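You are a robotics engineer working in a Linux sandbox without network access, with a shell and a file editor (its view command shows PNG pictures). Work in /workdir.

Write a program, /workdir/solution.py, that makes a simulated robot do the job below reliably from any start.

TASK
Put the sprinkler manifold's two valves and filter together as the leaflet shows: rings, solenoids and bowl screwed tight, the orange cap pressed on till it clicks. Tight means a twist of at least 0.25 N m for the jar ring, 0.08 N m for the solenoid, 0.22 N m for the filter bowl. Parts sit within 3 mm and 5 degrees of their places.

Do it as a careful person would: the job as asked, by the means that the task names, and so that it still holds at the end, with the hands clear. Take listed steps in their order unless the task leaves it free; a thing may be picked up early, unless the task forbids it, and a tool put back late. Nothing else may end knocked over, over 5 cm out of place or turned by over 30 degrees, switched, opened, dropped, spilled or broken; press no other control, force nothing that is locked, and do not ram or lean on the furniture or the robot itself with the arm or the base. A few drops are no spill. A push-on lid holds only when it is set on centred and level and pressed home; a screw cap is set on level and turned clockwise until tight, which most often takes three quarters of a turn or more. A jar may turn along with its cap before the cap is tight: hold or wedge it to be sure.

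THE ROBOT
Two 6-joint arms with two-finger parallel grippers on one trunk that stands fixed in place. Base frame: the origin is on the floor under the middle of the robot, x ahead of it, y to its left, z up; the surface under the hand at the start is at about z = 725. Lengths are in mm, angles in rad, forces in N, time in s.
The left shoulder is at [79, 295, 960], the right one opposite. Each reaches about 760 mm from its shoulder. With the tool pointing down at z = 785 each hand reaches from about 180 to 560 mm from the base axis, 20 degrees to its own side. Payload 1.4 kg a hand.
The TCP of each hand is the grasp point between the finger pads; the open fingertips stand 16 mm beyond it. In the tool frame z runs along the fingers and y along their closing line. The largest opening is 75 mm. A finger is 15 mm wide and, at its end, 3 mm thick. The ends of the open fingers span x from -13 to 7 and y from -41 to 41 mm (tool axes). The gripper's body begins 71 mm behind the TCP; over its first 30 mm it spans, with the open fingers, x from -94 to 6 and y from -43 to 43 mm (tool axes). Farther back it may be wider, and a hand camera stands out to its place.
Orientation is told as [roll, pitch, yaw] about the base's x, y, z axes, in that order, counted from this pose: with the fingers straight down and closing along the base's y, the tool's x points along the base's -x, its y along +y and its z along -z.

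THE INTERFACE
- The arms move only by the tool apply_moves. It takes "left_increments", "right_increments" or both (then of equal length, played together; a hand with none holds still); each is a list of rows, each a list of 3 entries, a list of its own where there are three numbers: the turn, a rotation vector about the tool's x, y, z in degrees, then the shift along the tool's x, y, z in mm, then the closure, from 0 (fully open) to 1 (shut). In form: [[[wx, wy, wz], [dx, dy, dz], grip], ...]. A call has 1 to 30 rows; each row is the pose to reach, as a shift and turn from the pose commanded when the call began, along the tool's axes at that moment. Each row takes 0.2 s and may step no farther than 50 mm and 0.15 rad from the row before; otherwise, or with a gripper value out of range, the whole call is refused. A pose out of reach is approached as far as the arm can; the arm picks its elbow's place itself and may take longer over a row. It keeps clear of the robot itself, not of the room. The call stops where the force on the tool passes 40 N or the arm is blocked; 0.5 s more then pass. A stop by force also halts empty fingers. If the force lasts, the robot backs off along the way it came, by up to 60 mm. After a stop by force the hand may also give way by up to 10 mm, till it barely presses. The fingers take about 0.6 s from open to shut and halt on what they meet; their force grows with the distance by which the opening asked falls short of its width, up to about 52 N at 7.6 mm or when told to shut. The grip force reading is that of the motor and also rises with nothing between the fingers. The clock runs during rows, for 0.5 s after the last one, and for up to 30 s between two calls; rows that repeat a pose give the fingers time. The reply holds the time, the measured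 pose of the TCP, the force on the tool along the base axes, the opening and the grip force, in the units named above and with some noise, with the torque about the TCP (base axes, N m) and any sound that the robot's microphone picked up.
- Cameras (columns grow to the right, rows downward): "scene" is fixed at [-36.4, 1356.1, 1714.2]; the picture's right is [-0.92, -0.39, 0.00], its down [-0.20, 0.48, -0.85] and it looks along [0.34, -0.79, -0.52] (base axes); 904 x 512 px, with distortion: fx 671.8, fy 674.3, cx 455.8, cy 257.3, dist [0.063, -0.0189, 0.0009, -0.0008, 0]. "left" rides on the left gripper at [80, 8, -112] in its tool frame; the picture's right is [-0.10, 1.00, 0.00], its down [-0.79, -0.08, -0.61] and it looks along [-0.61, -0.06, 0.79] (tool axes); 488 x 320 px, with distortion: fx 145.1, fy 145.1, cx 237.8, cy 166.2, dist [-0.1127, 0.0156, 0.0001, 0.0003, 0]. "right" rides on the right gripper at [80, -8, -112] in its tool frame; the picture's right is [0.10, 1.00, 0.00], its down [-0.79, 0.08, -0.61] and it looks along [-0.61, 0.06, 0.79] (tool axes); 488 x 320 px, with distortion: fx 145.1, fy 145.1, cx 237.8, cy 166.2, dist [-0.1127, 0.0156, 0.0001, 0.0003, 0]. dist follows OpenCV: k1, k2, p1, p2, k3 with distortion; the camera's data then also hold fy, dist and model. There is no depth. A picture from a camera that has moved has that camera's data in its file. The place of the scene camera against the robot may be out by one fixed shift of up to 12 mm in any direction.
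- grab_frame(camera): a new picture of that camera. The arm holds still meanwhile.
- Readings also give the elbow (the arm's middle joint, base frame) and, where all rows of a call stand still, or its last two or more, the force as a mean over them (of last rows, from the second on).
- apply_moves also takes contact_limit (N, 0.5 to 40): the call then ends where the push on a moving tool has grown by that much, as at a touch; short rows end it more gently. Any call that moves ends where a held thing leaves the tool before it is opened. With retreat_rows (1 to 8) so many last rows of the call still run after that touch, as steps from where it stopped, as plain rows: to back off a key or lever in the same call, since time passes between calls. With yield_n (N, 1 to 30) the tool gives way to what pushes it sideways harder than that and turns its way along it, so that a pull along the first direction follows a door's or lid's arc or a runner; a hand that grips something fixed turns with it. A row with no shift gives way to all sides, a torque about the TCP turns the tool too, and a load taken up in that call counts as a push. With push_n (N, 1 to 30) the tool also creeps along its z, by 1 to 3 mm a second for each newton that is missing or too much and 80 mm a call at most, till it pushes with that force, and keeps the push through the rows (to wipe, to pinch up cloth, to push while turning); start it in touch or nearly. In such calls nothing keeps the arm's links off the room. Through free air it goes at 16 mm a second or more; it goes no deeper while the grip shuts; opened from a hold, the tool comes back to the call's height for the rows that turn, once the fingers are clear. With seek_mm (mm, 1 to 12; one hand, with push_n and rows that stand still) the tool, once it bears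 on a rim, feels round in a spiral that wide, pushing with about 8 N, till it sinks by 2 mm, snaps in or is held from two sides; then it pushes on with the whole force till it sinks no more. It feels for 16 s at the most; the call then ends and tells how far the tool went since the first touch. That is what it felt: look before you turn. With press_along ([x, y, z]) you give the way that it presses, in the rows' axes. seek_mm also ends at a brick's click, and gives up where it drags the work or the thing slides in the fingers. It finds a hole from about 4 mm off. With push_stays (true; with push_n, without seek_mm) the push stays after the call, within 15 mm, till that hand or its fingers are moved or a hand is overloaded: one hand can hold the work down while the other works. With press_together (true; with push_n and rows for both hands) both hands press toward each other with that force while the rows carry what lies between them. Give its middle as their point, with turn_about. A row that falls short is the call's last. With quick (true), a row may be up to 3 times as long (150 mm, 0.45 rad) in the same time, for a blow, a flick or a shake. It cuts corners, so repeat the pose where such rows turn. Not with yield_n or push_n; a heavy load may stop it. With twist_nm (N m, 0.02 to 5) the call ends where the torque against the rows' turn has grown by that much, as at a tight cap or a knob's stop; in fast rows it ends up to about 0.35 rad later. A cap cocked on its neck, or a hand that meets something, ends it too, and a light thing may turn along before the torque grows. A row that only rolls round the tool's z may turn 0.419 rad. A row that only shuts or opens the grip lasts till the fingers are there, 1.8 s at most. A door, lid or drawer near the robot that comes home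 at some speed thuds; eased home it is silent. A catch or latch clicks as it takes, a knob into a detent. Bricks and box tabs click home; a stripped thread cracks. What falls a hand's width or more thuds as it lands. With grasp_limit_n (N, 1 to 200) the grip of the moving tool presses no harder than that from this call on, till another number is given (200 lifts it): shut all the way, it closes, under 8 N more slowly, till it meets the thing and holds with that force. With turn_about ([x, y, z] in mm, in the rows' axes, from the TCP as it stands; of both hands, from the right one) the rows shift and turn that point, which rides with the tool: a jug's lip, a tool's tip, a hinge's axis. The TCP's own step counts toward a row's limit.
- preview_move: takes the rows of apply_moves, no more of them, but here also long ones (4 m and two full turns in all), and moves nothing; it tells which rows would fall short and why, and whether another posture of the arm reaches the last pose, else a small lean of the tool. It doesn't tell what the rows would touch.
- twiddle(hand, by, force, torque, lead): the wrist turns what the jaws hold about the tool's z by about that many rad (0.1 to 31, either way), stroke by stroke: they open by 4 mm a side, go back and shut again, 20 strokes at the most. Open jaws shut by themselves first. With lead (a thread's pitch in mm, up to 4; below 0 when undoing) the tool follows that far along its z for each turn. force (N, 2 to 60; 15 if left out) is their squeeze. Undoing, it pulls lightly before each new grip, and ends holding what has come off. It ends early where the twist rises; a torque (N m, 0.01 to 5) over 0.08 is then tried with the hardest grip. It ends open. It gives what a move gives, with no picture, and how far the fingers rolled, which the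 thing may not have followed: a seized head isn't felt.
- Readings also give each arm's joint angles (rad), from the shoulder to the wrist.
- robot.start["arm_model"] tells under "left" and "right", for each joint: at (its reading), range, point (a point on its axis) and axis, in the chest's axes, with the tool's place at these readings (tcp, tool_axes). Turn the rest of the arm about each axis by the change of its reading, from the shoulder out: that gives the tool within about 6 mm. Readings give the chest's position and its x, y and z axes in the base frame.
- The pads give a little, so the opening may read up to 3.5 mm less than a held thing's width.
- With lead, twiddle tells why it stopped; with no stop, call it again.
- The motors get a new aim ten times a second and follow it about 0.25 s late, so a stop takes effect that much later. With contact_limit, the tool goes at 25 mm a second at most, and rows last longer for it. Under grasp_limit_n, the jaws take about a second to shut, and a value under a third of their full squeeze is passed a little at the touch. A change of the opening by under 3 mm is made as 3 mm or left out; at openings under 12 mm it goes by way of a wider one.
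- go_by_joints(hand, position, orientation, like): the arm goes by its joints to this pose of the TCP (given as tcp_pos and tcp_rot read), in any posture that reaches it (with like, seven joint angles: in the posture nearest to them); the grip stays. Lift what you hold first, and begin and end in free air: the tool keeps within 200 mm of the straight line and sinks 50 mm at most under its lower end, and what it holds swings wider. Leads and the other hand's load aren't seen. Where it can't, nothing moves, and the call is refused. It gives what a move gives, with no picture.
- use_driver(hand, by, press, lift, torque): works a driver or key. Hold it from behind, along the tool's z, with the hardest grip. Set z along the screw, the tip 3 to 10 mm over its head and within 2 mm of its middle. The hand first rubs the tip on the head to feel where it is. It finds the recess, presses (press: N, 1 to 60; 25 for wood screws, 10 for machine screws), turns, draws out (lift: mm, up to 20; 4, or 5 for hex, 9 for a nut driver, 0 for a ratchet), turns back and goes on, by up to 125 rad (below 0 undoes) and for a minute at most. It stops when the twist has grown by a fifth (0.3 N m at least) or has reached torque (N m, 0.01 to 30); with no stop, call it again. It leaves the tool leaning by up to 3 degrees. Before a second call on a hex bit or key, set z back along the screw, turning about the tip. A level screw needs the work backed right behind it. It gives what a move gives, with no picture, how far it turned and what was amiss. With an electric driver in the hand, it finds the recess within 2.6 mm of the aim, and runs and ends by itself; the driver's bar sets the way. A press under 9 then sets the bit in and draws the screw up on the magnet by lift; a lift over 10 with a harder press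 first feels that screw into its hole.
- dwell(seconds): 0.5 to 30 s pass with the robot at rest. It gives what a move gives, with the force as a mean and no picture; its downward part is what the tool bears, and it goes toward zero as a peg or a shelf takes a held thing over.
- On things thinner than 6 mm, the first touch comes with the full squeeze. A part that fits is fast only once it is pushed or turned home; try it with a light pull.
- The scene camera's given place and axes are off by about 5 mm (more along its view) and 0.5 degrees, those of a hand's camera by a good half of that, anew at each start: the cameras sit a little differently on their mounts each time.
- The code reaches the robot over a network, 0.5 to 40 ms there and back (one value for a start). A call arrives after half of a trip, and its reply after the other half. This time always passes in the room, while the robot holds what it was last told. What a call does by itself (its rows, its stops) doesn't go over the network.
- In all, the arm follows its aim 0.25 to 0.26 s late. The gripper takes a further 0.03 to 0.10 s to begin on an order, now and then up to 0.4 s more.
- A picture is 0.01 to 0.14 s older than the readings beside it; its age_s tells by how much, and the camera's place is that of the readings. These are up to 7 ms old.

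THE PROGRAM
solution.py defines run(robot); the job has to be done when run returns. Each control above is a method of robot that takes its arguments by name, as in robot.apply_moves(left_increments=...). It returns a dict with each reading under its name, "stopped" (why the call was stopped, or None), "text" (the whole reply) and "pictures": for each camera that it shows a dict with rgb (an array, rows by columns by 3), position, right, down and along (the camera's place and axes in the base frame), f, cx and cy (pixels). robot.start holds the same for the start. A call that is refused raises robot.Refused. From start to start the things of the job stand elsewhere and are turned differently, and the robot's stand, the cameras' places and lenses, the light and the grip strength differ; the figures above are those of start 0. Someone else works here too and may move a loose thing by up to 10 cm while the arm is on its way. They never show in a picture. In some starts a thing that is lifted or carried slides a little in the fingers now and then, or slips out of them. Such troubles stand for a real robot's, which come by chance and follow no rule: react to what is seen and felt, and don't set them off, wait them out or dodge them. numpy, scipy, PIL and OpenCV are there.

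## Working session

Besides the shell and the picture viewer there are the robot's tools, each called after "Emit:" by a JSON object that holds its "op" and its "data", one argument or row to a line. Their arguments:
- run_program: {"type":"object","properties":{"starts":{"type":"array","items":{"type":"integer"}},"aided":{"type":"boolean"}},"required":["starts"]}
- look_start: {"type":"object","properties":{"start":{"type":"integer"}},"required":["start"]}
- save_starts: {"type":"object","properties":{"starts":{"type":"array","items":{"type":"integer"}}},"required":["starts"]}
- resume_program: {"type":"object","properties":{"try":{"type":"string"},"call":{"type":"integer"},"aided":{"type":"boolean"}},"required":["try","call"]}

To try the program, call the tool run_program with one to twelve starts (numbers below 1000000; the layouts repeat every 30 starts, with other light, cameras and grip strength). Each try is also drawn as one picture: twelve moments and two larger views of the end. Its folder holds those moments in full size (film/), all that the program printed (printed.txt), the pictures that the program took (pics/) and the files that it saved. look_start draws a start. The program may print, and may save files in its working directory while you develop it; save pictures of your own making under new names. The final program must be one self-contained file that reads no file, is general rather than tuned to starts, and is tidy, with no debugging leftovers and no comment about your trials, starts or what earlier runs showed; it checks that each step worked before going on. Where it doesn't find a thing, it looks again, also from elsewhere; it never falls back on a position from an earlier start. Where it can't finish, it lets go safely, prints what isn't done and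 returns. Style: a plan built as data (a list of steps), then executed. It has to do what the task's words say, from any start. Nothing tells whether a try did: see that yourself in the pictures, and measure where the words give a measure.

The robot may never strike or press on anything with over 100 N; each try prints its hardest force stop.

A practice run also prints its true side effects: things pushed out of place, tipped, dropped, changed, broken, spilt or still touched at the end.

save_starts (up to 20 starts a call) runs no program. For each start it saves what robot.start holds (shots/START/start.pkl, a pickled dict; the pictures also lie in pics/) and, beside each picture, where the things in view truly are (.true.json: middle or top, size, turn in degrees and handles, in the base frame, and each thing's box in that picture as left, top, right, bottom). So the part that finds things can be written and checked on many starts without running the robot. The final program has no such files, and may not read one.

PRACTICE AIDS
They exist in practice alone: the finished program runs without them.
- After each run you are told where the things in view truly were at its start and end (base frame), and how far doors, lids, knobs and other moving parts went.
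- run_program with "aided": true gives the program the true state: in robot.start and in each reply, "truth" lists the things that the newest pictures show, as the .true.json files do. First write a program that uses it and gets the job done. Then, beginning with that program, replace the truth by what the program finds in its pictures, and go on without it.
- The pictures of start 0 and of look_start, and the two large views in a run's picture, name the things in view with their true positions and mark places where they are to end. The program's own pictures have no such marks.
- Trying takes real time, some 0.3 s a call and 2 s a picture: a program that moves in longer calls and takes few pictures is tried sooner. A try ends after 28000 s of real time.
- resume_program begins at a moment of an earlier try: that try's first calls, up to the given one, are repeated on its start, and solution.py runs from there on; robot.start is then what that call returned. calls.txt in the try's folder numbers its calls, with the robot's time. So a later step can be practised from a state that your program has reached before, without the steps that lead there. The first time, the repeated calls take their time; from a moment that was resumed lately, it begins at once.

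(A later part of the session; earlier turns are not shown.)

Emit:
{"op": "run_program", "data": {
  "starts": [88,76,65,61,86,72,66,69,73,75,77,78],
  "aided": true
}}

```text
start 88: the program ran to its end; ended at 1758 s after 798 calls; force stops 1, the hardest at 40 N; side effects: none; picture: runs/026_start88/film.png
truly, at the start (base frame, mm): diaphragm middle [440.0, 230.0, 750.0], turned -90.0 degrees; spring middle [392.0, -114.0, 732.0], turned -175.0 degrees; bonnet middle [373.0, 250.0, 748.0], turned 73.0 degrees; plunger middle [404.0, -49.0, 752.0], turned 16.0 degrees; diaphragm middle [412.0, 167.0, 750.0], turned 175.0 degrees; spring middle [468.0, -221.0, 746.0], turned -27.0 degrees; bonnet middle [530.0, 154.0, 760.0], turned -90.0 degrees; plunger middle [345.0, 18.0, 740.0], turned 164.0 degrees; gasket middle [532.0, -262.0, 747.0], turned -90.0 degrees; filter screen middle [578.0, -358.0, 772.0], turned -43.0 degrees; jar ring middle [627.0, 258.0, 746.0], turned 95.0 degrees; solenoid middle [519.0, -204.0, 750.0], turned -4.0 degrees; jar ring middle [628.0, 146.0, 746.0], turned -90.0 degrees; solenoid middle [446.0, -271.0, 750.0], turned 30.0 degrees; filter bowl middle [664.0, -343.0, 756.0], turned 79.0 degrees; flush cap middle [378.0, -162.0, 732.0], turned 131.0 degrees
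truly, at the end (base frame, mm): spring middle [699.0, -247.0, 734.0], turned -38.0 degrees; bonnet middle [744.0, -319.0, 742.0], turned -84.0 degrees; plunger middle [405.0, -67.0, 741.0], turned -7.0 degrees; diaphragm middle [624.0, -129.0, 791.0], turned -112.0 degrees; bonnet middle [544.0, -155.0, 817.0], turned 15.0 degrees; plunger middle [345.0, 18.0, 740.0], turned 164.0 degrees; gasket middle [533.0, -267.0, 747.0], turned -90.0 degrees; filter screen middle [578.0, -362.0, 772.0], turned -43.0 degrees; jar ring middle [583.0, -49.0, 746.0], turned -15.0 degrees; solenoid middle [501.0, -240.0, 750.0], turned 108.0 degrees; jar ring middle [543.0, -156.0, 796.0], turned -13.0 degrees; solenoid middle [447.0, -274.0, 750.0], turned 30.0 degrees; filter bowl middle [664.0, -348.0, 756.0], turned 78.0 degrees; flush cap middle [378.0, -162.0, 732.0], turned 131.0 degrees; yellow towel middle [495.0, 442.0, 749.0], its own corners [[603.0, 432.0, 730.0], [556.0, 531.0, 730.0], [395.0, 490.0, 774.0], [453.0, 324.0, 747.0]], 23% lying open; folded teal t-shirt middle [526.0, -527.0, 777.0], turned -90.0 degrees
diaphragm, right valve: a move is out of reach
jar ring, middle valve: the jar ring has moved
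jar ring, middle valve: no clear way for the arm
jar ring, middle valve: no way to take the jar ring
jar ring, middle valve: no way to take the jar ring
jar ring, middle valve: the hand was stopped
jar ring, middle valve: the hand is held back
jar ring, middle valve: the jar ring has moved
jar ring, middle valve: the jar ring has moved
jar ring, middle valve: the fingers missed the jar ring
jar ring, middle valve: the jar ring has moved
jar ring, middle valve: the jar ring has moved
jar ring, middle valve: the jar ring has moved
jar ring, middle valve: the jar ring has moved
jar ring, middle valve: the jar ring has moved
jar ring, middle valve: the jar ring has moved
Given up: the jar ring has moved. Not done: jar ring (middle valve); jar ring (right valve); plunger (middle valve); plunger (right valve); solenoid (middle valve); solenoid (right valve); gasket (filter); filter screen (filter); filter bowl (filter); orange cap (filter)

start 76: the program ran to its end; ended at 2070 s after 1192 calls; force stops 0; side effects: none; picture: runs/026_start76/film.png
truly, at the start (base frame, mm): diaphragm middle [350.0, 138.0, 738.0], turned 65.0 degrees; spring middle [351.0, -126.0, 734.0], turned -116.0 degrees; bonnet middle [530.0, 180.0, 760.0], turned -90.0 degrees; plunger middle [341.0, -189.0, 740.0], turned -160.0 degrees; diaphragm middle [453.0, 165.0, 750.0], turned 137.0 degrees; spring middle [411.0, -21.0, 746.0], turned -148.0 degrees; bonnet middle [530.0, 104.0, 760.0], turned -90.0 degrees; plunger middle [364.0, -162.0, 740.0], turned -17.0 degrees; gasket middle [532.0, -312.0, 747.0], turned -90.0 degrees; filter screen middle [729.0, -386.0, 738.0], turned 94.0 degrees; jar ring middle [628.0, 182.0, 746.0], turned -90.0 degrees;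 solenoid middle [378.0, -91.0, 738.0], turned -3.0 degrees; jar ring middle [628.0, 96.0, 746.0], turned -90.0 degrees; solenoid middle [357.0, -373.0, 738.0], turned -125.0 degrees; filter bowl middle [628.0, -340.0, 782.0], turned -90.0 degrees; flush cap middle [463.0, -274.0, 744.0], turned -111.0 degrees
truly, at the end (base frame, mm): bonnet middle [584.0, -101.0, 807.0], turned -118.0 degrees; bonnet middle [584.0, -187.0, 807.0], turned -123.0 degrees; gasket middle [585.0, -15.0, 775.0], turned -88.0 degrees; jar ring middle [584.0, -187.0, 786.0], turned -163.0 degrees; solenoid middle [584.0, -101.0, 848.0], turned -59.0 degrees; jar ring middle [584.0, -101.0, 786.0], turned -120.0 degrees; solenoid middle [584.0, -187.0, 848.0], turned 72.0 degrees; filter bowl middle [585.0, -15.0, 822.0], turned -53.0 degrees; flush cap middle [585.0, -15.0, 864.0], turned -48.0 degrees; yellow towel middle [494.0, 392.0, 749.0], its own corners [[603.0, 383.0, 730.0], [556.0, 481.0, 730.0], [395.0, 440.0, 774.0], [452.0, 274.0, 747.0]], 23% lying open; black tray middle [520.0, 400.0, 740.0], turned -90.0 degrees; folded teal t-shirt middle [526.0, -577.0, 777.0], turned -90.0 degrees; folded teal t-shirt middle [531.0, -582.0, 756.0], turned -89.0 degrees; folded teal t-shirt middle [534.0, -578.0, 735.0], turned -91.0 degrees; manifold board middle [544.0, -100.0, 738.0], turned -91.0 degrees; sprinkler manifold middle [589.0, -101.0, 762.0], turned -90.0 degrees
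filter screen, filter: a move is out of reach
The valves and the filter are put together.

start 65: the program ran to its end; ended at 1996 s after 1203 calls; force stops 0; side effects: none; picture: runs/026_start65/film.png
truly, at the start (base frame, mm): diaphragm middle [514.0, 292.0, 750.0], turned 52.0 degrees; spring middle [460.0, -25.0, 746.0], turned 39.0 degrees; bonnet middle [423.0, 336.0, 748.0], turned -38.0 degrees; plunger middle [417.0, 129.0, 740.0], turned 61.0 degrees; diaphragm middle [429.0, 240.0, 738.0], turned 123.0 degrees; spring middle [398.0, 61.0, 734.0], turned -60.0 degrees; bonnet middle [580.0, 254.0, 760.0], turned -90.0 degrees; plunger middle [440.0, 162.0, 740.0], turned -115.0 degrees; gasket middle [582.0, -162.0, 747.0], turned -90.0 degrees; filter screen middle [673.0, -259.0, 772.0], turned 170.0 degrees; jar ring middle [684.0, 369.0, 746.0], turned 83.0 degrees; solenoid middle [400.0, 12.0, 738.0], turned -104.0 degrees; jar ring middle [678.0, 246.0, 746.0], turned -90.0 degrees; solenoid middle [463.0, -97.0, 750.0], turned 10.0 degrees; filter bowl middle [700.0, -173.0, 759.0], turned 161.0 degrees; flush cap middle [472.0, -140.0, 744.0], turned 12.0 degrees
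truly, at the end (base frame, mm): bonnet middle [631.0, -37.0, 807.0], turned -73.0 degrees; bonnet middle [632.0, 49.0, 807.0], turned -107.0 degrees; gasket middle [631.0, 135.0, 775.0], turned -78.0 degrees; jar ring middle [631.0, -37.0, 786.0], turned 17.0 degrees; solenoid middle [632.0, 49.0, 848.0], turned -116.0 degrees; jar ring middle [631.0, 49.0, 786.0], turned -115.0 degrees; solenoid middle [631.0, -37.0, 848.0], turned -129.0 degrees; filter bowl middle [631.0, 135.0, 822.0], turned 27.0 degrees; flush cap middle [631.0, 135.0, 864.0], turned 43.0 degrees; folded teal t-shirt middle [576.0, -427.0, 777.0], turned -90.0 degrees; folded teal t-shirt middle [580.0, -432.0, 756.0], turned -89.0 degrees; yellow towel middle [545.0, 542.0, 749.0], its own corners [[653.0, 532.0, 730.0], [606.0, 631.0, 730.0], [445.0, 590.0, 774.0], [503.0, 424.0, 747.0]], 23% lying open; folded teal t-shirt middle [583.0, -428.0, 735.0], turned -91.0 degrees; black tray middle [570.0, 550.0, 740.0], turned -90.0 degrees
The valves and the filter are put together.

start 61: the program ran to its end; ended at 2086 s after 1249 calls; force stops 0; side effects: none; picture: runs/026_start61/film.png
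truly, at the start (base frame, mm): diaphragm middle [510.0, 177.0, 750.0], turned -90.0 degrees; spring middle [518.0, -202.0, 746.0], turned -132.0 degrees; bonnet middle [398.0, 66.0, 748.0], turned -178.0 degrees; plunger middle [427.0, -62.0, 740.0], turned -23.0 degrees; diaphragm middle [425.0, 180.0, 738.0], turned 83.0 degrees; spring middle [470.0, 17.0, 746.0], turned -84.0 degrees; bonnet middle [603.0, 103.0, 760.0], turned -19.0 degrees; plunger middle [415.0, -101.0, 740.0], turned 35.0 degrees; gasket middle [582.0, -312.0, 747.0], turned -90.0 degrees; filter screen middle [563.0, -370.0, 772.0], turned 2.0 degrees; jar ring middle [711.0, 214.0, 744.0], turned 170.0 degrees; solenoid middle [419.0, -152.0, 738.0], turned 147.0 degrees; jar ring middle [678.0, 96.0, 746.0], turned -90.0 degrees; solenoid middle [406.0, -347.0, 738.0], turned -166.0 degrees; filter bowl middle [688.0, -369.0, 759.0], turned -79.0 degrees; flush cap middle [471.0, -349.0, 744.0], turned -135.0 degrees
truly, at the end (base frame, mm): bonnet middle [633.0, -186.0, 807.0], turned 136.0 degrees; bonnet middle [633.0, -101.0, 807.0], turned -32.0 degrees; gasket middle [632.0, -14.0, 775.0], turned 6.0 degrees; jar ring middle [633.0, -187.0, 786.0], turned 108.0 degrees; solenoid middle [633.0, -101.0, 848.0], turned 130.0 degrees; jar ring middle [633.0, -101.0, 786.0], turned -152.0 degrees; solenoid middle [633.0, -186.0, 848.0], turned -160.0 degrees; filter bowl middle [633.0, -15.0, 822.0], turned 132.0 degrees; flush cap middle [633.0, -15.0, 864.0], turned -115.0 degrees; black tray middle [570.0, 400.0, 740.0], turned -90.0 degrees; folded teal t-shirt middle [576.0, -577.0, 777.0], turned -90.0 degrees; folded teal t-shirt middle [580.0, -582.0, 756.0], turned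 -89.0 degrees; folded teal t-shirt middle [583.0, -578.0, 735.0], turned -91.0 degrees
diaphragm, middle valve: the fingers missed the diaphragm
The valves and the filter are put together.

start 86: the program ran to its end; ended at 1423 s after 737 calls; force stops 0; side effects: none; picture: runs/026_start86/film.png
truly, at the start (base frame, mm): diaphragm middle [453.0, 69.0, 750.0], turned 95.0 degrees; spring middle [361.0, -68.0, 734.0], turned 56.0 degrees; bonnet middle [517.0, 134.0, 760.0], turned 37.0 degrees; plunger middle [489.0, -293.0, 752.0], turned 61.0 degrees; diaphragm middle [356.0, 37.0, 738.0], turned -174.0 degrees; spring middle [375.0, -225.0, 734.0], turned -57.0 degrees; bonnet middle [530.0, 54.0, 760.0], turned -90.0 degrees; plunger middle [510.0, -255.0, 752.0], turned 153.0 degrees; gasket middle [532.0, -362.0, 747.0], turned -90.0 degrees; filter screen middle [508.0, -439.0, 772.0], turned -44.0 degrees; jar ring middle [665.0, 163.0, 744.0], turned -142.0 degrees; solenoid middle [413.0, -109.0, 750.0], turned 128.0 degrees; jar ring middle [628.0, 46.0, 746.0], turned -90.0 degrees; solenoid middle [355.0, -296.0, 738.0], turned 155.0 degrees; filter bowl middle [598.0, -433.0, 759.0], turned 101.0 degrees; flush cap middle [463.0, -358.0, 744.0], turned -60.0 degrees
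truly, at the end (base frame, mm): diaphragm middle [580.0, -150.0, 786.0], turned 63.0 degrees; bonnet middle [531.0, -286.0, 754.0], turned -91.0 degrees; plunger middle [356.0, -30.0, 740.0], turned 135.0 degrees; diaphragm middle [581.0, -236.0, 786.0], turned 34.0 degrees; spring middle [540.0, -147.0, 780.0], turned 82.0 degrees; bonnet middle [574.0, -192.0, 796.0], turned 126.0 degrees; plunger middle [354.0, 44.0, 740.0], turned -161.0 degrees; gasket middle [532.0, -363.0, 747.0], turned -90.0 degrees; filter screen middle [446.0, 134.0, 772.0], turned 71.0 degrees; jar ring middle [666.0, 163.0, 743.0], turned -143.0 degrees; solenoid middle [353.0, -123.0, 738.0], turned 135.0 degrees; jar ring middle [629.0, 46.0, 746.0], turned -91.0 degrees; solenoid middle [354.0, -225.0, 738.0], turned 90.0 degrees; filter bowl middle [476.0, 42.0, 759.0], turned 167.0 degrees; flush cap middle [294.0, 0.0, 732.0], turned 12.0 degrees; yellow towel middle [495.0, 342.0, 749.0], its own corners [[603.0, 332.0, 730.0], [556.0, 431.0, 730.0], [395.0, 390.0, 774.0], [453.0, 224.0, 747.0]], 23% lying open
jar ring, middle valve: something is in the way of the jar ring
bonnet, middle valve: no way to take the bonnet
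bonnet, middle valve: no way to take the bonnet
bonnet, middle valve: no way to take the bonnet
bonnet, middle valve: the fingers missed the bonnet
bonnet, middle valve: the fingers missed the bonnet
Given up: the fingers missed the bonnet. Not done: bonnet (middle valve); jar ring (middle valve); jar ring (right valve); plunger (middle valve); plunger (right valve); solenoid (middle valve); solenoid (right valve); gasket (filter); filter screen (filter); filter bowl (filter); orange cap (filter)

start 72: the program ran to its end; ended at 1902 s after 1091 calls; force stops 0; side effects: none; picture: runs/026_start72/film.png
truly, at the start (base frame, mm): diaphragm middle [348.0, 244.0, 738.0], turned -11.0 degrees; spring middle [387.0, 29.0, 734.0], turned 126.0 degrees; bonnet middle [497.0, 300.0, 760.0], turned -33.0 degrees; plunger middle [345.0, -70.0, 740.0], turned 69.0 degrees; diaphragm middle [345.0, 172.0, 738.0], turned 45.0 degrees; spring middle [356.0, 116.0, 734.0], turned 1.0 degrees; bonnet middle [513.0, 217.0, 760.0], turned -71.0 degrees; plunger middle [418.0, 107.0, 752.0], turned -171.0 degrees; gasket middle [532.0, -212.0, 747.0], turned -90.0 degrees; filter screen middle [529.0, -263.0, 772.0], turned -168.0 degrees; jar ring middle [628.0, 282.0, 746.0], turned -90.0 degrees; solenoid middle [384.0, -52.0, 744.0], turned 178.0 degrees; jar ring middle [628.0, 196.0, 746.0], turned -90.0 degrees; solenoid middle [421.0, -103.0, 750.0], turned -53.0 degrees; filter bowl middle [580.0, -308.0, 756.0], turned -172.0 degrees; flush cap middle [429.0, -213.0, 744.0], turned 160.0 degrees
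truly, at the end (base frame, mm): bonnet middle [582.0, -86.0, 807.0], turned -77.0 degrees; bonnet middle [581.0, -1.0, 807.0], turned -92.0 degrees; gasket middle [579.0, 86.0, 775.0], turned 6.0 degrees; jar ring middle [581.0, 0.0, 786.0], turned -114.0 degrees; solenoid middle [582.0, -86.0, 848.0], turned -163.0 degrees; jar ring middle [582.0, -86.0, 786.0], turned -127.0 degrees; solenoid middle [581.0, -1.0, 848.0], turned -117.0 degrees; filter bowl middle [579.0, 86.0, 822.0], turned -160.0 degrees; flush cap middle [579.0, 86.0, 864.0], turned -163.0 degrees; yellow towel middle [495.0, 492.0, 749.0], its own corners [[603.0, 482.0, 730.0], [556.0, 581.0, 730.0], [395.0, 540.0, 774.0], [453.0, 374.0, 747.0]], 23% lying open; folded teal t-shirt middle [526.0, -477.0, 777.0], turned -90.0 degrees; folded teal t-shirt middle [530.0, -482.0, 756.0], turned -89.0 degrees; folded teal t-shirt middle [533.0, -478.0, 735.0], turned -91.0 degrees; black tray middle [520.0, 500.0, 740.0], turned -90.0 degrees
The valves and the filter are put together.

start 66: the program ran to its end; ended at 2247 s after 1306 calls; force stops 0; side effects: none; picture: runs/026_start66/film.png
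truly, at the start (base frame, mm): diaphragm middle [458.0, 347.0, 750.0], turned -40.0 degrees; spring middle [353.0, 8.0, 734.0], turned 115.0 degrees; bonnet middle [548.0, 316.0, 760.0], turned 116.0 degrees; plunger middle [380.0, 189.0, 740.0], turned 84.0 degrees; diaphragm middle [377.0, 279.0, 738.0], turned -60.0 degrees; spring middle [391.0, 27.0, 734.0], turned 15.0 degrees; bonnet middle [530.0, 254.0, 760.0], turned -90.0 degrees; plunger middle [372.0, 111.0, 740.0], turned -156.0 degrees; gasket middle [532.0, -162.0, 747.0], turned -90.0 degrees; filter screen middle [544.0, -271.0, 772.0], turned -144.0 degrees; jar ring middle [652.0, 350.0, 746.0], turned -120.0 degrees; solenoid middle [411.0, -38.0, 750.0], turned -122.0 degrees; jar ring middle [628.0, 246.0, 746.0], turned -90.0 degrees; solenoid middle [432.0, -268.0, 750.0], turned 125.0 degrees; filter bowl middle [601.0, -180.0, 759.0], turned 151.0 degrees; flush cap middle [409.0, -188.0, 744.0], turned -168.0 degrees
truly, at the end (base frame, mm): bonnet middle [584.0, -36.0, 807.0], turned 81.0 degrees; bonnet middle [584.0, 50.0, 807.0], turned -113.0 degrees; gasket middle [582.0, 135.0, 775.0], turned -33.0 degrees; jar ring middle [584.0, -37.0, 786.0], turned 174.0 degrees; solenoid middle [584.0, 50.0, 848.0], turned 163.0 degrees; jar ring middle [583.0, 49.0, 786.0], turned -118.0 degrees; solenoid middle [584.0, -36.0, 848.0], turned -121.0 degrees; filter bowl middle [582.0, 135.0, 822.0], turned 148.0 degrees; flush cap middle [582.0, 135.0, 864.0], turned -126.0 degrees; folded teal t-shirt middle [526.0, -427.0, 777.0], turned -90.0 degrees; folded teal t-shirt middle [530.0, -432.0, 756.0], turned -89.0 degrees; yellow towel middle [495.0, 542.0, 749.0], its own corners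 [[603.0, 532.0, 730.0], [556.0, 631.0, 730.0], [395.0, 590.0, 774.0], [453.0, 424.0, 747.0]], 23% lying open; folded teal t-shirt middle [533.0, -428.0, 735.0], turned -91.0 degrees; black tray middle [520.0, 550.0, 740.0], turned -90.0 degrees
spring, right valve: the spring does not go in
The valves and the filter are put together.

start 69: the program ran to its end; ended at 1577 s after 943 calls; force stops 0; side effects: none; picture: runs/026_start69/film.png
truly, at the start (base frame, mm): diaphragm middle [346.0, 251.0, 738.0], turned 164.0 degrees; spring middle [410.0, 169.0, 746.0], turned 20.0 degrees; bonnet middle [360.0, 334.0, 748.0], turned 18.0 degrees; diaphragm middle [431.0, 334.0, 750.0], turned 65.0 degrees; spring middle [376.0, 131.0, 734.0], turned -125.0 degrees; bonnet middle [530.0, 254.0, 760.0], turned -90.0 degrees; plunger middle [350.0, 169.0, 740.0], turned -141.0 degrees; gasket middle [532.0, -162.0, 747.0], turned -90.0 degrees; filter screen middle [522.0, -262.0, 772.0], turned -144.0 degrees; jar ring middle [609.0, 332.0, 746.0], turned -3.0 degrees; solenoid middle [342.0, 30.0, 738.0], turned 41.0 degrees; jar ring middle [628.0, 246.0, 746.0], turned -90.0 degrees; solenoid middle [417.0, -63.0, 750.0], turned 13.0 degrees; filter bowl middle [599.0, -230.0, 759.0], turned 9.0 degrees; flush cap middle [428.0, -237.0, 744.0], turned -85.0 degrees; manifold board middle [540.0, 50.0, 738.0], turned -90.0 degrees
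truly, at the end (base frame, mm): bonnet middle [605.0, -31.0, 810.0], turned -66.0 degrees; bonnet middle [626.0, 53.0, 813.0], turned -127.0 degrees; gasket middle [640.0, 134.0, 794.0], turned -96.0 degrees; filter screen middle [524.0, -264.0, 772.0], turned -144.0 degrees; jar ring middle [606.0, -31.0, 790.0], turned -43.0 degrees; solenoid middle [623.0, 52.0, 854.0], turned -63.0 degrees; jar ring middle [627.0, 53.0, 792.0], turned -142.0 degrees; solenoid middle [603.0, -32.0, 852.0], turned -165.0 degrees; filter bowl middle [601.0, -232.0, 759.0], turned 9.0 degrees; flush cap middle [430.0, -238.0, 744.0], turned -85.0 degrees; yellow towel middle [495.0, 542.0, 749.0], its own corners [[603.0, 532.0, 730.0], [556.0, 631.0, 730.0], [395.0, 590.0, 774.0], [453.0, 424.0, 747.0]], 23% lying open; black tray middle [520.0, 550.0, 740.0], turned -90.0 degrees; folded teal t-shirt middle [526.0, -427.0, 777.0], turned -90.0 degrees; folded teal t-shirt middle [530.0, -432.0, 756.0], turned -89.0 degrees; folded teal t-shirt middle [533.0, -428.0, 735.0], turned -91.0 degrees
diaphragm, right valve: the diaphragm has moved
gasket, filter: a move is out of reach
gasket, filter: the gasket has moved
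gasket, filter: no clear way for the arm
gasket, filter: no way to press on the gasket
gasket, filter: no way to press on the gasket
gasket, filter: no way to take the gasket
gasket, filter: no way to press on the gasket
gasket, filter: no way to press on the gasket
gasket, filter: no way to press on the gasket
gasket, filter: no way to press on the gasket
gasket, filter: no way to press on the gasket
gasket, filter: no way to press on the gasket
gasket, filter: no way to take the gasket
gasket, filter: no way to press on the gasket
gasket, filter: no way to take the gasket
gasket, filter: no way to press on the gasket
gasket, filter: no way to press on the gasket
gasket, filter: no way to press on the gasket
Given up: no way to press on the gasket. Not done: gasket (filter); filter screen (filter); filter bowl (filter); orange cap (filter)

start 73: the program ran to its end; ended at 2097 s after 1258 calls; force stops 0; side effects: none; picture: runs/026_start73/film.png
truly, at the start (base frame, mm): diaphragm middle [427.0, 239.0, 738.0], turned -163.0 degrees; spring middle [439.0, -145.0, 734.0], turned -22.0 degrees; bonnet middle [563.0, 234.0, 760.0], turned -142.0 degrees; plunger middle [470.0, -114.0, 752.0], turned -29.0 degrees; diaphragm middle [453.0, 168.0, 750.0], turned -180.0 degrees; spring middle [402.0, 73.0, 734.0], turned -58.0 degrees; bonnet middle [580.0, 154.0, 760.0], turned -90.0 degrees; plunger middle [559.0, -133.0, 752.0], turned 138.0 degrees; gasket middle [582.0, -262.0, 747.0], turned -90.0 degrees; filter screen middle [582.0, -336.0, 772.0], turned -90.0 degrees; jar ring middle [660.0, 261.0, 746.0], turned 28.0 degrees; solenoid middle [437.0, -39.0, 744.0], turned -137.0 degrees; jar ring middle [678.0, 146.0, 746.0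], turned -90.0 degrees; solenoid middle [489.0, -313.0, 750.0], turned 41.0 degrees; filter bowl middle [671.0, -353.0, 759.0], turned -78.0 degrees; flush cap middle [419.0, -322.0, 732.0], turned 168.0 degrees
truly, at the end (base frame, mm): bonnet middle [620.0, -53.0, 807.0], turned -157.0 degrees; bonnet middle [622.0, -139.0, 807.0], turned -110.0 degrees; gasket middle [618.0, 33.0, 775.0], turned -97.0 degrees; jar ring middle [622.0, -139.0, 786.0], turned -78.0 degrees; solenoid middle [620.0, -53.0, 848.0], turned 165.0 degrees; jar ring middle [620.0, -53.0, 786.0], turned -122.0 degrees; solenoid middle [622.0, -139.0, 848.0], turned -61.0 degrees; filter bowl middle [618.0, 33.0, 822.0], turned 146.0 degrees; flush cap middle [618.0, 33.0, 865.0], turned -160.0 degrees; yellow towel middle [545.0, 442.0, 749.0], its own corners [[653.0, 432.0, 730.0], [606.0, 531.0, 730.0], [445.0, 490.0, 774.0], [503.0, 324.0, 747.0]], 23% lying open; folded teal t-shirt middle [576.0, -527.0, 777.0], turned -90.0 degrees; folded teal t-shirt middle [580.0, -532.0, 756.0], turned -89.0 degrees; black tray middle [570.0, 450.0, 740.0], turned -90.0 degrees; folded teal t-shirt middle [583.0, -528.0, 735.0], turned -91.0 degrees
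diaphragm, right valve: the diaphragm has moved
The valves and the filter are put together.

start 75: the program ran to its end; ended at 2065 s after 1183 calls; force stops 0; side effects: none; picture: runs/026_start75/film.png
truly, at the start (base frame, mm): diaphragm middle [440.0, 230.0, 750.0], turned -90.0 degrees; spring middle [344.0, 53.0, 734.0], turned 156.0 degrees; bonnet middle [377.0, 215.0, 748.0], turned 19.0 degrees; plunger middle [379.0, -48.0, 740.0], turned -42.0 degrees; diaphragm middle [343.0, 131.0, 738.0], turned -115.0 degrees; spring middle [389.0, -85.0, 734.0], turned -145.0 degrees; bonnet middle [530.0, 154.0, 760.0], turned -90.0 degrees; plunger middle [442.0, -109.0, 752.0], turned -134.0 degrees; gasket middle [532.0, -262.0, 747.0], turned -90.0 degrees; filter screen middle [618.0, -347.0, 772.0], turned -161.0 degrees; jar ring middle [647.0, 261.0, 746.0], turned -121.0 degrees; solenoid middle [405.0, 49.0, 750.0], turned 135.0 degrees; jar ring middle [628.0, 146.0, 746.0], turned -90.0 degrees; solenoid middle [349.0, -156.0, 738.0], turned -42.0 degrees; filter bowl middle [628.0, -290.0, 782.0], turned -90.0 degrees; flush cap middle [381.0, -269.0, 732.0], turned 108.0 degrees
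truly, at the end (base frame, mm): bonnet middle [581.0, -136.0, 807.0], turned -3.0 degrees; bonnet middle [580.0, -50.0, 807.0], turned -119.0 degrees; gasket middle [580.0, 36.0, 775.0], turned -124.0 degrees; jar ring middle [581.0, -136.0, 786.0], turned 172.0 degrees; solenoid middle [581.0, -136.0, 848.0], turned -111.0 degrees; jar ring middle [580.0, -50.0, 786.0], turned -117.0 degrees; solenoid middle [580.0, -50.0, 848.0], turned 136.0 degrees; filter bowl middle [580.0, 36.0, 822.0], turned -51.0 degrees; flush cap middle [580.0, 36.0, 864.0], turned 110.0 degrees; yellow towel middle [494.0, 442.0, 749.0], its own corners [[603.0, 433.0, 730.0], [556.0, 531.0, 730.0], [395.0, 490.0, 774.0], [452.0, 324.0, 747.0]], 23% lying open; folded teal t-shirt middle [526.0, -527.0, 777.0], turned -90.0 degrees; black tray middle [520.0, 450.0, 740.0], turned -90.0 degrees; folded teal t-shirt middle [531.0, -532.0, 756.0], turned -89.0 degrees; folded teal t-shirt middle [534.0, -528.0, 735.0], turned -91.0 degrees
plunger, right valve: the plunger does not go in
The valves and the filter are put together.

start 77: the program ran to its end; ended at 1888 s after 1091 calls; force stops 2, the hardest at 50 N; side effects: none; picture: runs/026_start77/film.png
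truly, at the start (base frame, mm): diaphragm middle [452.0, 111.0, 750.0], turned 96.0 degrees; spring middle [360.0, -32.0, 734.0], turned 178.0 degrees; bonnet middle [377.0, 163.0, 748.0], turned -132.0 degrees; plunger middle [342.0, -100.0, 740.0], turned 81.0 degrees; diaphragm middle [376.0, 72.0, 738.0], turned -34.0 degrees; spring middle [482.0, -273.0, 746.0], turned -73.0 degrees; bonnet middle [530.0, 104.0, 760.0], turned -90.0 degrees; plunger middle [364.0, -106.0, 740.0], turned 159.0 degrees; gasket middle [532.0, -312.0, 747.0], turned -90.0 degrees; filter screen middle [570.0, -412.0, 772.0], turned -127.0 degrees; jar ring middle [496.0, 211.0, 746.0], turned 48.0 degrees; solenoid middle [334.0, 15.0, 738.0], turned -141.0 degrees; jar ring middle [628.0, 96.0, 746.0], turned -90.0 degrees; solenoid middle [349.0, -313.0, 738.0], turned -134.0 degrees; filter bowl middle [665.0, -342.0, 756.0], turned 74.0 degrees; flush cap middle [403.0, -348.0, 744.0], turned 169.0 degrees
truly, at the end (base frame, mm): bonnet middle [581.0, -186.0, 807.0], turned -162.0 degrees; bonnet middle [580.0, -100.0, 807.0], turned -107.0 degrees; gasket middle [578.0, -14.0, 775.0], turned -57.0 degrees; jar ring middle [582.0, -186.0, 786.0], turned -18.0 degrees; solenoid middle [580.0, -100.0, 848.0], turned 169.0 degrees; jar ring middle [580.0, -100.0, 786.0], turned -120.0 degrees; solenoid middle [581.0, -186.0, 848.0], turned 177.0 degrees; filter bowl middle [579.0, -14.0, 822.0], turned 79.0 degrees; flush cap middle [579.0, -14.0, 864.0], turned -120.0 degrees; yellow towel middle [495.0, 392.0, 749.0], its own corners [[603.0, 382.0, 730.0], [556.0, 481.0, 730.0], [395.0, 440.0, 774.0], [453.0, 274.0, 747.0]], 23% lying open; black tray middle [520.0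, 400.0, 740.0], turned -90.0 degrees; folded teal t-shirt middle [526.0, -577.0, 777.0], turned -90.0 degrees; folded teal t-shirt middle [530.0, -582.0, 756.0], turned -89.0 degrees; folded teal t-shirt middle [533.0, -578.0, 735.0], turned -91.0 degrees; manifold board middle [540.0, -100.0, 738.0], turned -90.0 degrees; sprinkler manifold middle [585.0, -100.0, 762.0], turned -89.0 degrees
solenoid, right valve: the hand was stopped
solenoid, right valve: the hand was stopped
The valves and the filter are put together.

start 78: the program ran to its end; ended at 1990 s after 1167 calls; force stops 0; side effects: none; picture: runs/026_start78/film.png
truly, at the start (base frame, mm): diaphragm middle [394.0, 98.0, 738.0], turned -119.0 degrees; spring middle [458.0, -53.0, 746.0], turned 110.0 degrees; bonnet middle [406.0, 217.0, 748.0], turned -80.0 degrees; plunger middle [558.0, -131.0, 752.0], turned -136.0 degrees; diaphragm middle [505.0, 199.0, 750.0], turned -112.0 degrees; spring middle [391.0, -50.0, 734.0], turned -22.0 degrees; bonnet middle [580.0, 154.0, 760.0], turned -90.0 degrees; plunger middle [523.0, -131.0, 752.0], turned -153.0 degrees; gasket middle [582.0, -262.0, 747.0], turned -90.0 degrees; filter screen middle [562.0, -362.0, 772.0], turned -168.0 degrees; jar ring middle [667.0, 242.0, 746.0], turned 138.0 degrees; solenoid middle [456.0, -139.0, 750.0], turned 58.0 degrees; jar ring middle [678.0, 146.0, 746.0], turned -90.0 degrees; solenoid middle [426.0, -256.0, 738.0], turned 148.0 degrees; filter bowl middle [676.0, -351.0, 759.0], turned -148.0 degrees; flush cap middle [401.0, -190.0, 732.0], turned -130.0 degrees
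truly, at the end (base frame, mm): bonnet middle [633.0, -136.0, 807.0], turned -128.0 degrees; bonnet middle [631.0, -50.0, 807.0], turned -114.0 degrees; gasket middle [629.0, 36.0, 775.0], turned -64.0 degrees; jar ring middle [632.0, -136.0, 786.0], turned 24.0 degrees; solenoid middle [631.0, -50.0, 848.0], turned -147.0 degrees; jar ring middle [631.0, -50.0, 786.0], turned -113.0 degrees; solenoid middle [633.0, -136.0, 848.0], turned -109.0 degrees; filter bowl middle [629.0, 36.0, 822.0], turned 14.0 degrees; flush cap middle [629.0, 36.0, 864.0], turned -99.0 degrees; yellow towel middle [545.0, 442.0, 749.0], its own corners [[653.0, 432.0, 730.0], [606.0, 531.0, 730.0], [445.0, 490.0, 774.0], [503.0, 324.0, 747.0]], 23% lying open; folded teal t-shirt middle [576.0, -527.0, 777.0], turned -90.0 degrees; black tray middle [570.0, 450.0, 740.0], turned -90.0 degrees; folded teal t-shirt middle [580.0, -532.0, 756.0], turned -89.0 degrees; folded teal t-shirt middle [583.0, -528.0, 735.0], turned -91.0 degrees
filter bowl, filter: something is in the way of the filter bowl
The valves and the filter are put together.
```

```bash
cd /workdir/dev; for s in 88 86 69; do echo == $s; grep -E "BEGIN|TROUBLE|CRASH|stopped" ../runs/026_start$s/trace.txt | cut -c1-150 | head -34; done
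```

```text
== 88
32 BEGIN 0 diaphragm middle valve t 0
71 BEGIN 1 diaphragm right valve t 0
80 TROUBLE diaphragm Trouble('a move is out of reach') check_reach<follow<straight<home_in<reach_for<take<bring
116 BEGIN 2 spring middle valve t 0
147 BEGIN 3 spring right valve t 0
200 BEGIN 4 bonnet middle valve t 0
232 BEGIN 5 bonnet right valve t 0
261 BEGIN 6 jar ring middle valve t 0
427 TROUBLE jar ring Missed('the jar ring has moved') reach_for<take<bring
448 TROUBLE jar ring Trouble('no clear way for the arm') travel<set_down<bring
457 TROUBLE jar ring Missed('no way to take the jar ring') dislodge<bring
586 TROUBLE jar ring Missed('no way to take the jar ring') dislodge<bring
595 stopped right stopped in row 7 (right hand): the force on the tool passed its limit at 40 N (the reading
595 TROUBLE jar ring Trouble('the hand was stopped') home_in<reach_for<take<bring
626 TROUBLE jar ring Trouble('the hand is held back') home_in<home_in<approach<put_in<bring<bring
635 TROUBLE jar ring Missed('the jar ring has moved') reach_for<take<bring
674 TROUBLE jar ring Missed('the jar ring has moved') reach_for<take<bring
719 TROUBLE jar ring Trouble('the fingers missed the jar ring') stroke<screw
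727 TROUBLE jar ring Missed('the jar ring has moved') reach_for<take<bring
735 TROUBLE jar ring Missed('the jar ring has moved') reach_for<take<bring
742 TROUBLE jar ring Missed('the jar ring has moved') reach_for<take<bring
753 TROUBLE jar ring Missed('the jar ring has moved') reach_for<take<bring
761 TROUBLE jar ring Missed('the jar ring has moved') reach_for<take<bring
797 TROUBLE jar ring Missed('the jar ring has moved') reach_for<take<bring
== 86
32 BEGIN 0 diaphragm middle valve t 0
67 BEGIN 1 diaphragm right valve t 0
102 BEGIN 2 spring middle valve t 0
135 BEGIN 3 spring right valve t 0
171 BEGIN 4 bonnet middle valve t 0
206 BEGIN 5 bonnet right valve t 0
239 BEGIN 6 jar ring middle valve t 0
280 TROUBLE jar ring Blocked('something is in the way of the jar ring') hover<insert<put_in<bring<bring
280 BEGIN 4 bonnet middle valve t 475
284 TROUBLE bonnet Missed('no way to take the bonnet') dislodge<bring
364 TROUBLE bonnet Missed('no way to take the bonnet') dislodge<bring
372 TROUBLE bonnet Missed('no way to take the bonnet') dislodge<bring
412 TROUBLE bonnet Missed('the fingers missed the bonnet') take<bring
425 TROUBLE bonnet Missed('the fingers missed the bonnet') take<bring
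== 69
32 BEGIN 0 diaphragm middle valve t 0
66 BEGIN 1 diaphragm right valve t 0
75 TROUBLE diaphragm Missed('the diaphragm has moved') reach_for<take<bring
118 BEGIN 2 spring middle valve t 0
150 BEGIN 3 spring right valve t 0
186 BEGIN 4 bonnet middle valve t 0
218 BEGIN 5 bonnet right valve t 0
249 BEGIN 6 jar ring middle valve t 0
365 BEGIN 7 jar ring right valve t 0
487 BEGIN 8 plunger middle valve t 0
523 BEGIN 9 plunger right valve t 0
562 BEGIN 10 solenoid middle valve t 0
669 BEGIN 11 solenoid right valve t 0
776 BEGIN 12 gasket filter t 0
791 stopped right stopped in row 10 (right hand): the held thing left the tool; the commanded pose is now th
838 TROUBLE gasket Trouble('a move is out of reach') check_reach<follow<straight<home_in<push_down
845 TROUBLE gasket Missed('the gasket has moved') reach_for<take<bring
878 TROUBLE gasket Trouble('no clear way for the arm') travel<set_down<bring
886 TROUBLE gasket Trouble('no way to press on the gasket') push_down
890 TROUBLE gasket Trouble('no way to press on the gasket') push_down<dislodge<bring
894 TROUBLE gasket Missed('no way to take the gasket') dislodge<bring
898 TROUBLE gasket Trouble('no way to press on the gasket') push_down<dislodge<bring
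902 TROUBLE gasket Trouble('no way to press on the gasket') push_down<dislodge<bring
906 TROUBLE gasket Trouble('no way to press on the gasket') push_down<dislodge<bring
910 TROUBLE gasket Trouble('no way to press on the gasket') push_down<dislodge<bring
914 TROUBLE gasket Trouble('no way to press on the gasket') push_down<dislodge<bring
918 TROUBLE gasket Trouble('no way to press on the gasket') push_down<dislodge<bring
922 TROUBLE gasket Missed('no way to take the gasket') dislodge<bring
926 TROUBLE gasket Trouble('no way to press on the gasket') push_down<dislodge<bring
930 TROUBLE gasket Missed('no way to take the gasket') dislodge<bring
934 TROUBLE gasket Trouble('no way to press on the gasket') push_down<dislodge<bring
938 TROUBLE gasket Trouble('no way to press on the gasket') push_down<dislodge<bring
942 TROUBLE gasket Trouble('no way to press on the gasket') push_down<dislodge<bring
```

```bash
cd /workdir/dev; cat > tv.py <<'EOF'
import sys,re
r,lo,hi=sys.argv[1],int(sys.argv[2]),int(sys.argv[3]);skip=sys.argv[4] if len(sys.argv)>4 else 'NONE'
for l in open(f'../runs/{r.split("_")[0].zfill(3)}_start{r.split("_")[1]}/trace.txt'):
    w=l.split()
    if len(w)>1 and w[0].isdigit() and lo<=int(w[0])<=hi and not re.fullmatch(skip,w[1]):
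        l=re.sub(r'(\.\d)\d+',r'\1',l) if w[1] not in('examine','reach','stock','look') else l
        print(re.sub(r' +',' ',l).replace('[ ','[').replace(' ]',']').rstrip()[:170])
EOF
python tv.py 26_86 170 290 'guide|look|refit|miss'
```

```text
171 examine spring (39,-85,64.0) t1 q0.19 sh0.44 e1.10 TRUE t0 err(0.5,-0.2,0.0)
171 STEP spring right valve [0.6 1.3 55.0] 0
171 BEGIN 4 bonnet middle valve t 0
176 examine bonnet (-9,205,22.6) t0 q0.77 sh0.47 e1.00 TRUE t0 err(0.7,0.6,-0.4)
176 STEP bonnet middle valve [210.6 0. -0.4] 0
176 plan bonnet [('right', 50, 15.8, [-0.0, 0.0, 1.0, 568.1, -132.2, 783.3])]
180 reach bonnet (-9,205,22.8) t0 q0.83 sh0.59 e1.00 rival1.0 d0.8 TRUE t0 err(1.5,0.5,-0.2)
183 shut 31.9 32.6 29.6
189 hold [5. -11. -1. -1. -1. -1. -1.] [0.0 -0.1 0.0 -0.3]
189 held err [1.1 0.2 -0.5] tilt 0 0
195 hold [-2. -22. -9. -7. -7. -6. -6.] [0.1 -0.3 0.5 -1.0]
195 held err [0.2 0.1 -0.0] tilt 4 4
199 entry [-2.6 -0.7 54.7 3.8 0.6] lag [0.9 1.6 0.0]
200 enter [1.4 1.0 46.1 0.0 -0.4] lag [-0.4 0.2 -1.3]
206 examine bonnet (41,1,69.5) t2 q0.32 sh0.57 e1.10 TRUE t0 err(-0.5,-0.3,-0.5)
206 STEP bonnet middle valve [0.5 1.7 46.5] 0
206 BEGIN 5 bonnet right valve t 0
211 examine bonnet (-23,284,23.3) t0 q0.73 sh0.49 e1.00 TRUE t0 err(0.2,0.0,0.3)
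211 STEP bonnet right valve [375.5 0. 0.2] 0
211 plan bonnet [('right', 50, 15.8, [-0.0, 0.0, 1.0, 568.5, -218.2, 783.3])]
215 reach bonnet (-22,284,23.3) t0 q0.75 sh0.48 e1.00 rival1.0 d0.4 TRUE t0 err(0.6,0.0,0.3)
219 shut 31.9 32.6 28.6
225 hold [10. 5. 4. 4. 5. 3. 2.] [0.1 -0.0 0.3 -0.1]
225 held err [-0.1 0.1 0.4] tilt 0 1
230 hold [-9. -15. -15. -15. -15. -15. -15.] [-0.1 -0.4 0.5 -0.4]
230 held err [0.0 1.0 1.1] tilt 3 4
232 entry [-2.6 0.0 54.9 4.1 -0.1] lag [0.1 0.6 -0.6]
233 enter [0.7 0.5 46.7 0.3 -0.3] lag [-0.6 0.2 -2.2]
239 examine bonnet (41,-85,69.7) t1 q0.21 sh0.46 e1.10 TRUE t0 err(-0.4,-0.2,-0.3)
239 STEP bonnet right valve [0.2 1.3 46.6] 0
239 BEGIN 6 jar ring middle valve t 0
244 examine jar ring (89,196,8.2) t0 q0.85 sh0.41 e1.00 TRUE t0 err(1.1,0.4,-0.8)
244 STEP jar ring middle valve [202.3 0. -0.5] 0
244 plan jar ring [('right', 45, 8.4, [-0.0, 0.0, 1.0, 568.8, -132.1, 785.0])]
248 reach jar ring (90,196,8.2) t0 q0.71 sh0.50 e1.00 rival1.0 d0.9 TRUE t0 err(1.9,0.2,-0.8)
250 shut 57.7 58.8 29.8
256 hold [-4. -27. -27. -8. -9. -8. -8.] [1.0 -0.6 -1.5 -1.0]
256 held err [2.0 -0.8 -0.5] tilt 4 4
259 sink [1.4 0.6 92.1 -4.8 -1.6] lag [1.3 0.0 -0.4]
260 sink [1.9 1.1 83.7 -5.1 -1.7] lag [0.9 -0.4 -0.9]
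261 sink [7.2 2.5 80.0 -6.4 -2.0] lag [-3.7 -1.7 -5.4]
262 sink [4.7 3.2 75.8 -6.3 -2.3] lag [-2.7 -3.5 -4.8]
263 sink [3.7 3.3 74.4 -6.5 -2.6] lag [-3.1 -4.9 -6.4]
265 hold [-8. -27. -27. -13. -13. -13. -14.] [0.7 -1.6 -0.5 -1.8]
265 held err [1.5 -0.2 0.7] tilt 7 7
266 rocked [2.1 5.3 76.5 -6.5 -3.4] lag [-2.8 -8.6 -5.7]
267 sink [2.6 5.5 75.0 -6.5 -3.3] lag [-3.3 -8.3 -7.0]
269 hold [-19. -21. -21. -15. -16. -15. -20. -33. -15. -17.] SLID [1.7 -1.7 -0.9 -3.1]
269 held err [1.0 -0.6 1.8] tilt 6 8
271 rocked [3.0 3.5 74.7 -6.6 -3.4] lag [-4.5 -10.6 -5.8]
272 sink [2.5 3.8 74.4 -6.6 -3.4] lag [-3.7 -8.1 -6.3]
272 put back something is in the way of the jar ring
276 hold [-10. -10. -27. -27. -16. -16. -16. -16.] [1.5 -0.2 -0.2 -2.2]
276 held err [0.5 -0.2 -0.3] tilt 0 1
280 TROUBLE jar ring Blocked('something is in the way of the jar ring') hover<insert<put_in<bring<bring
280 BEGIN 4 bonnet middle valve t 475
284 examine bonnet (41,-35,50.9) t139 q0.15 sh0.26 e0.15 TRUE t123 err(7.0,7.2,-8.1)
284 STEP bonnet middle valve [34.2 138.9 27.8] 0
284 TROUBLE bonnet Missed('no way to take the bonnet') dislodge<bring
288 examine bonnet (34,-42,58.2) t122 q0.28 sh0.50 e0.79 TRUE t123 err(0.4,0.4,-0.8)
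288 STEP bonnet middle valve [42.0 121.6 35.1] 0
```

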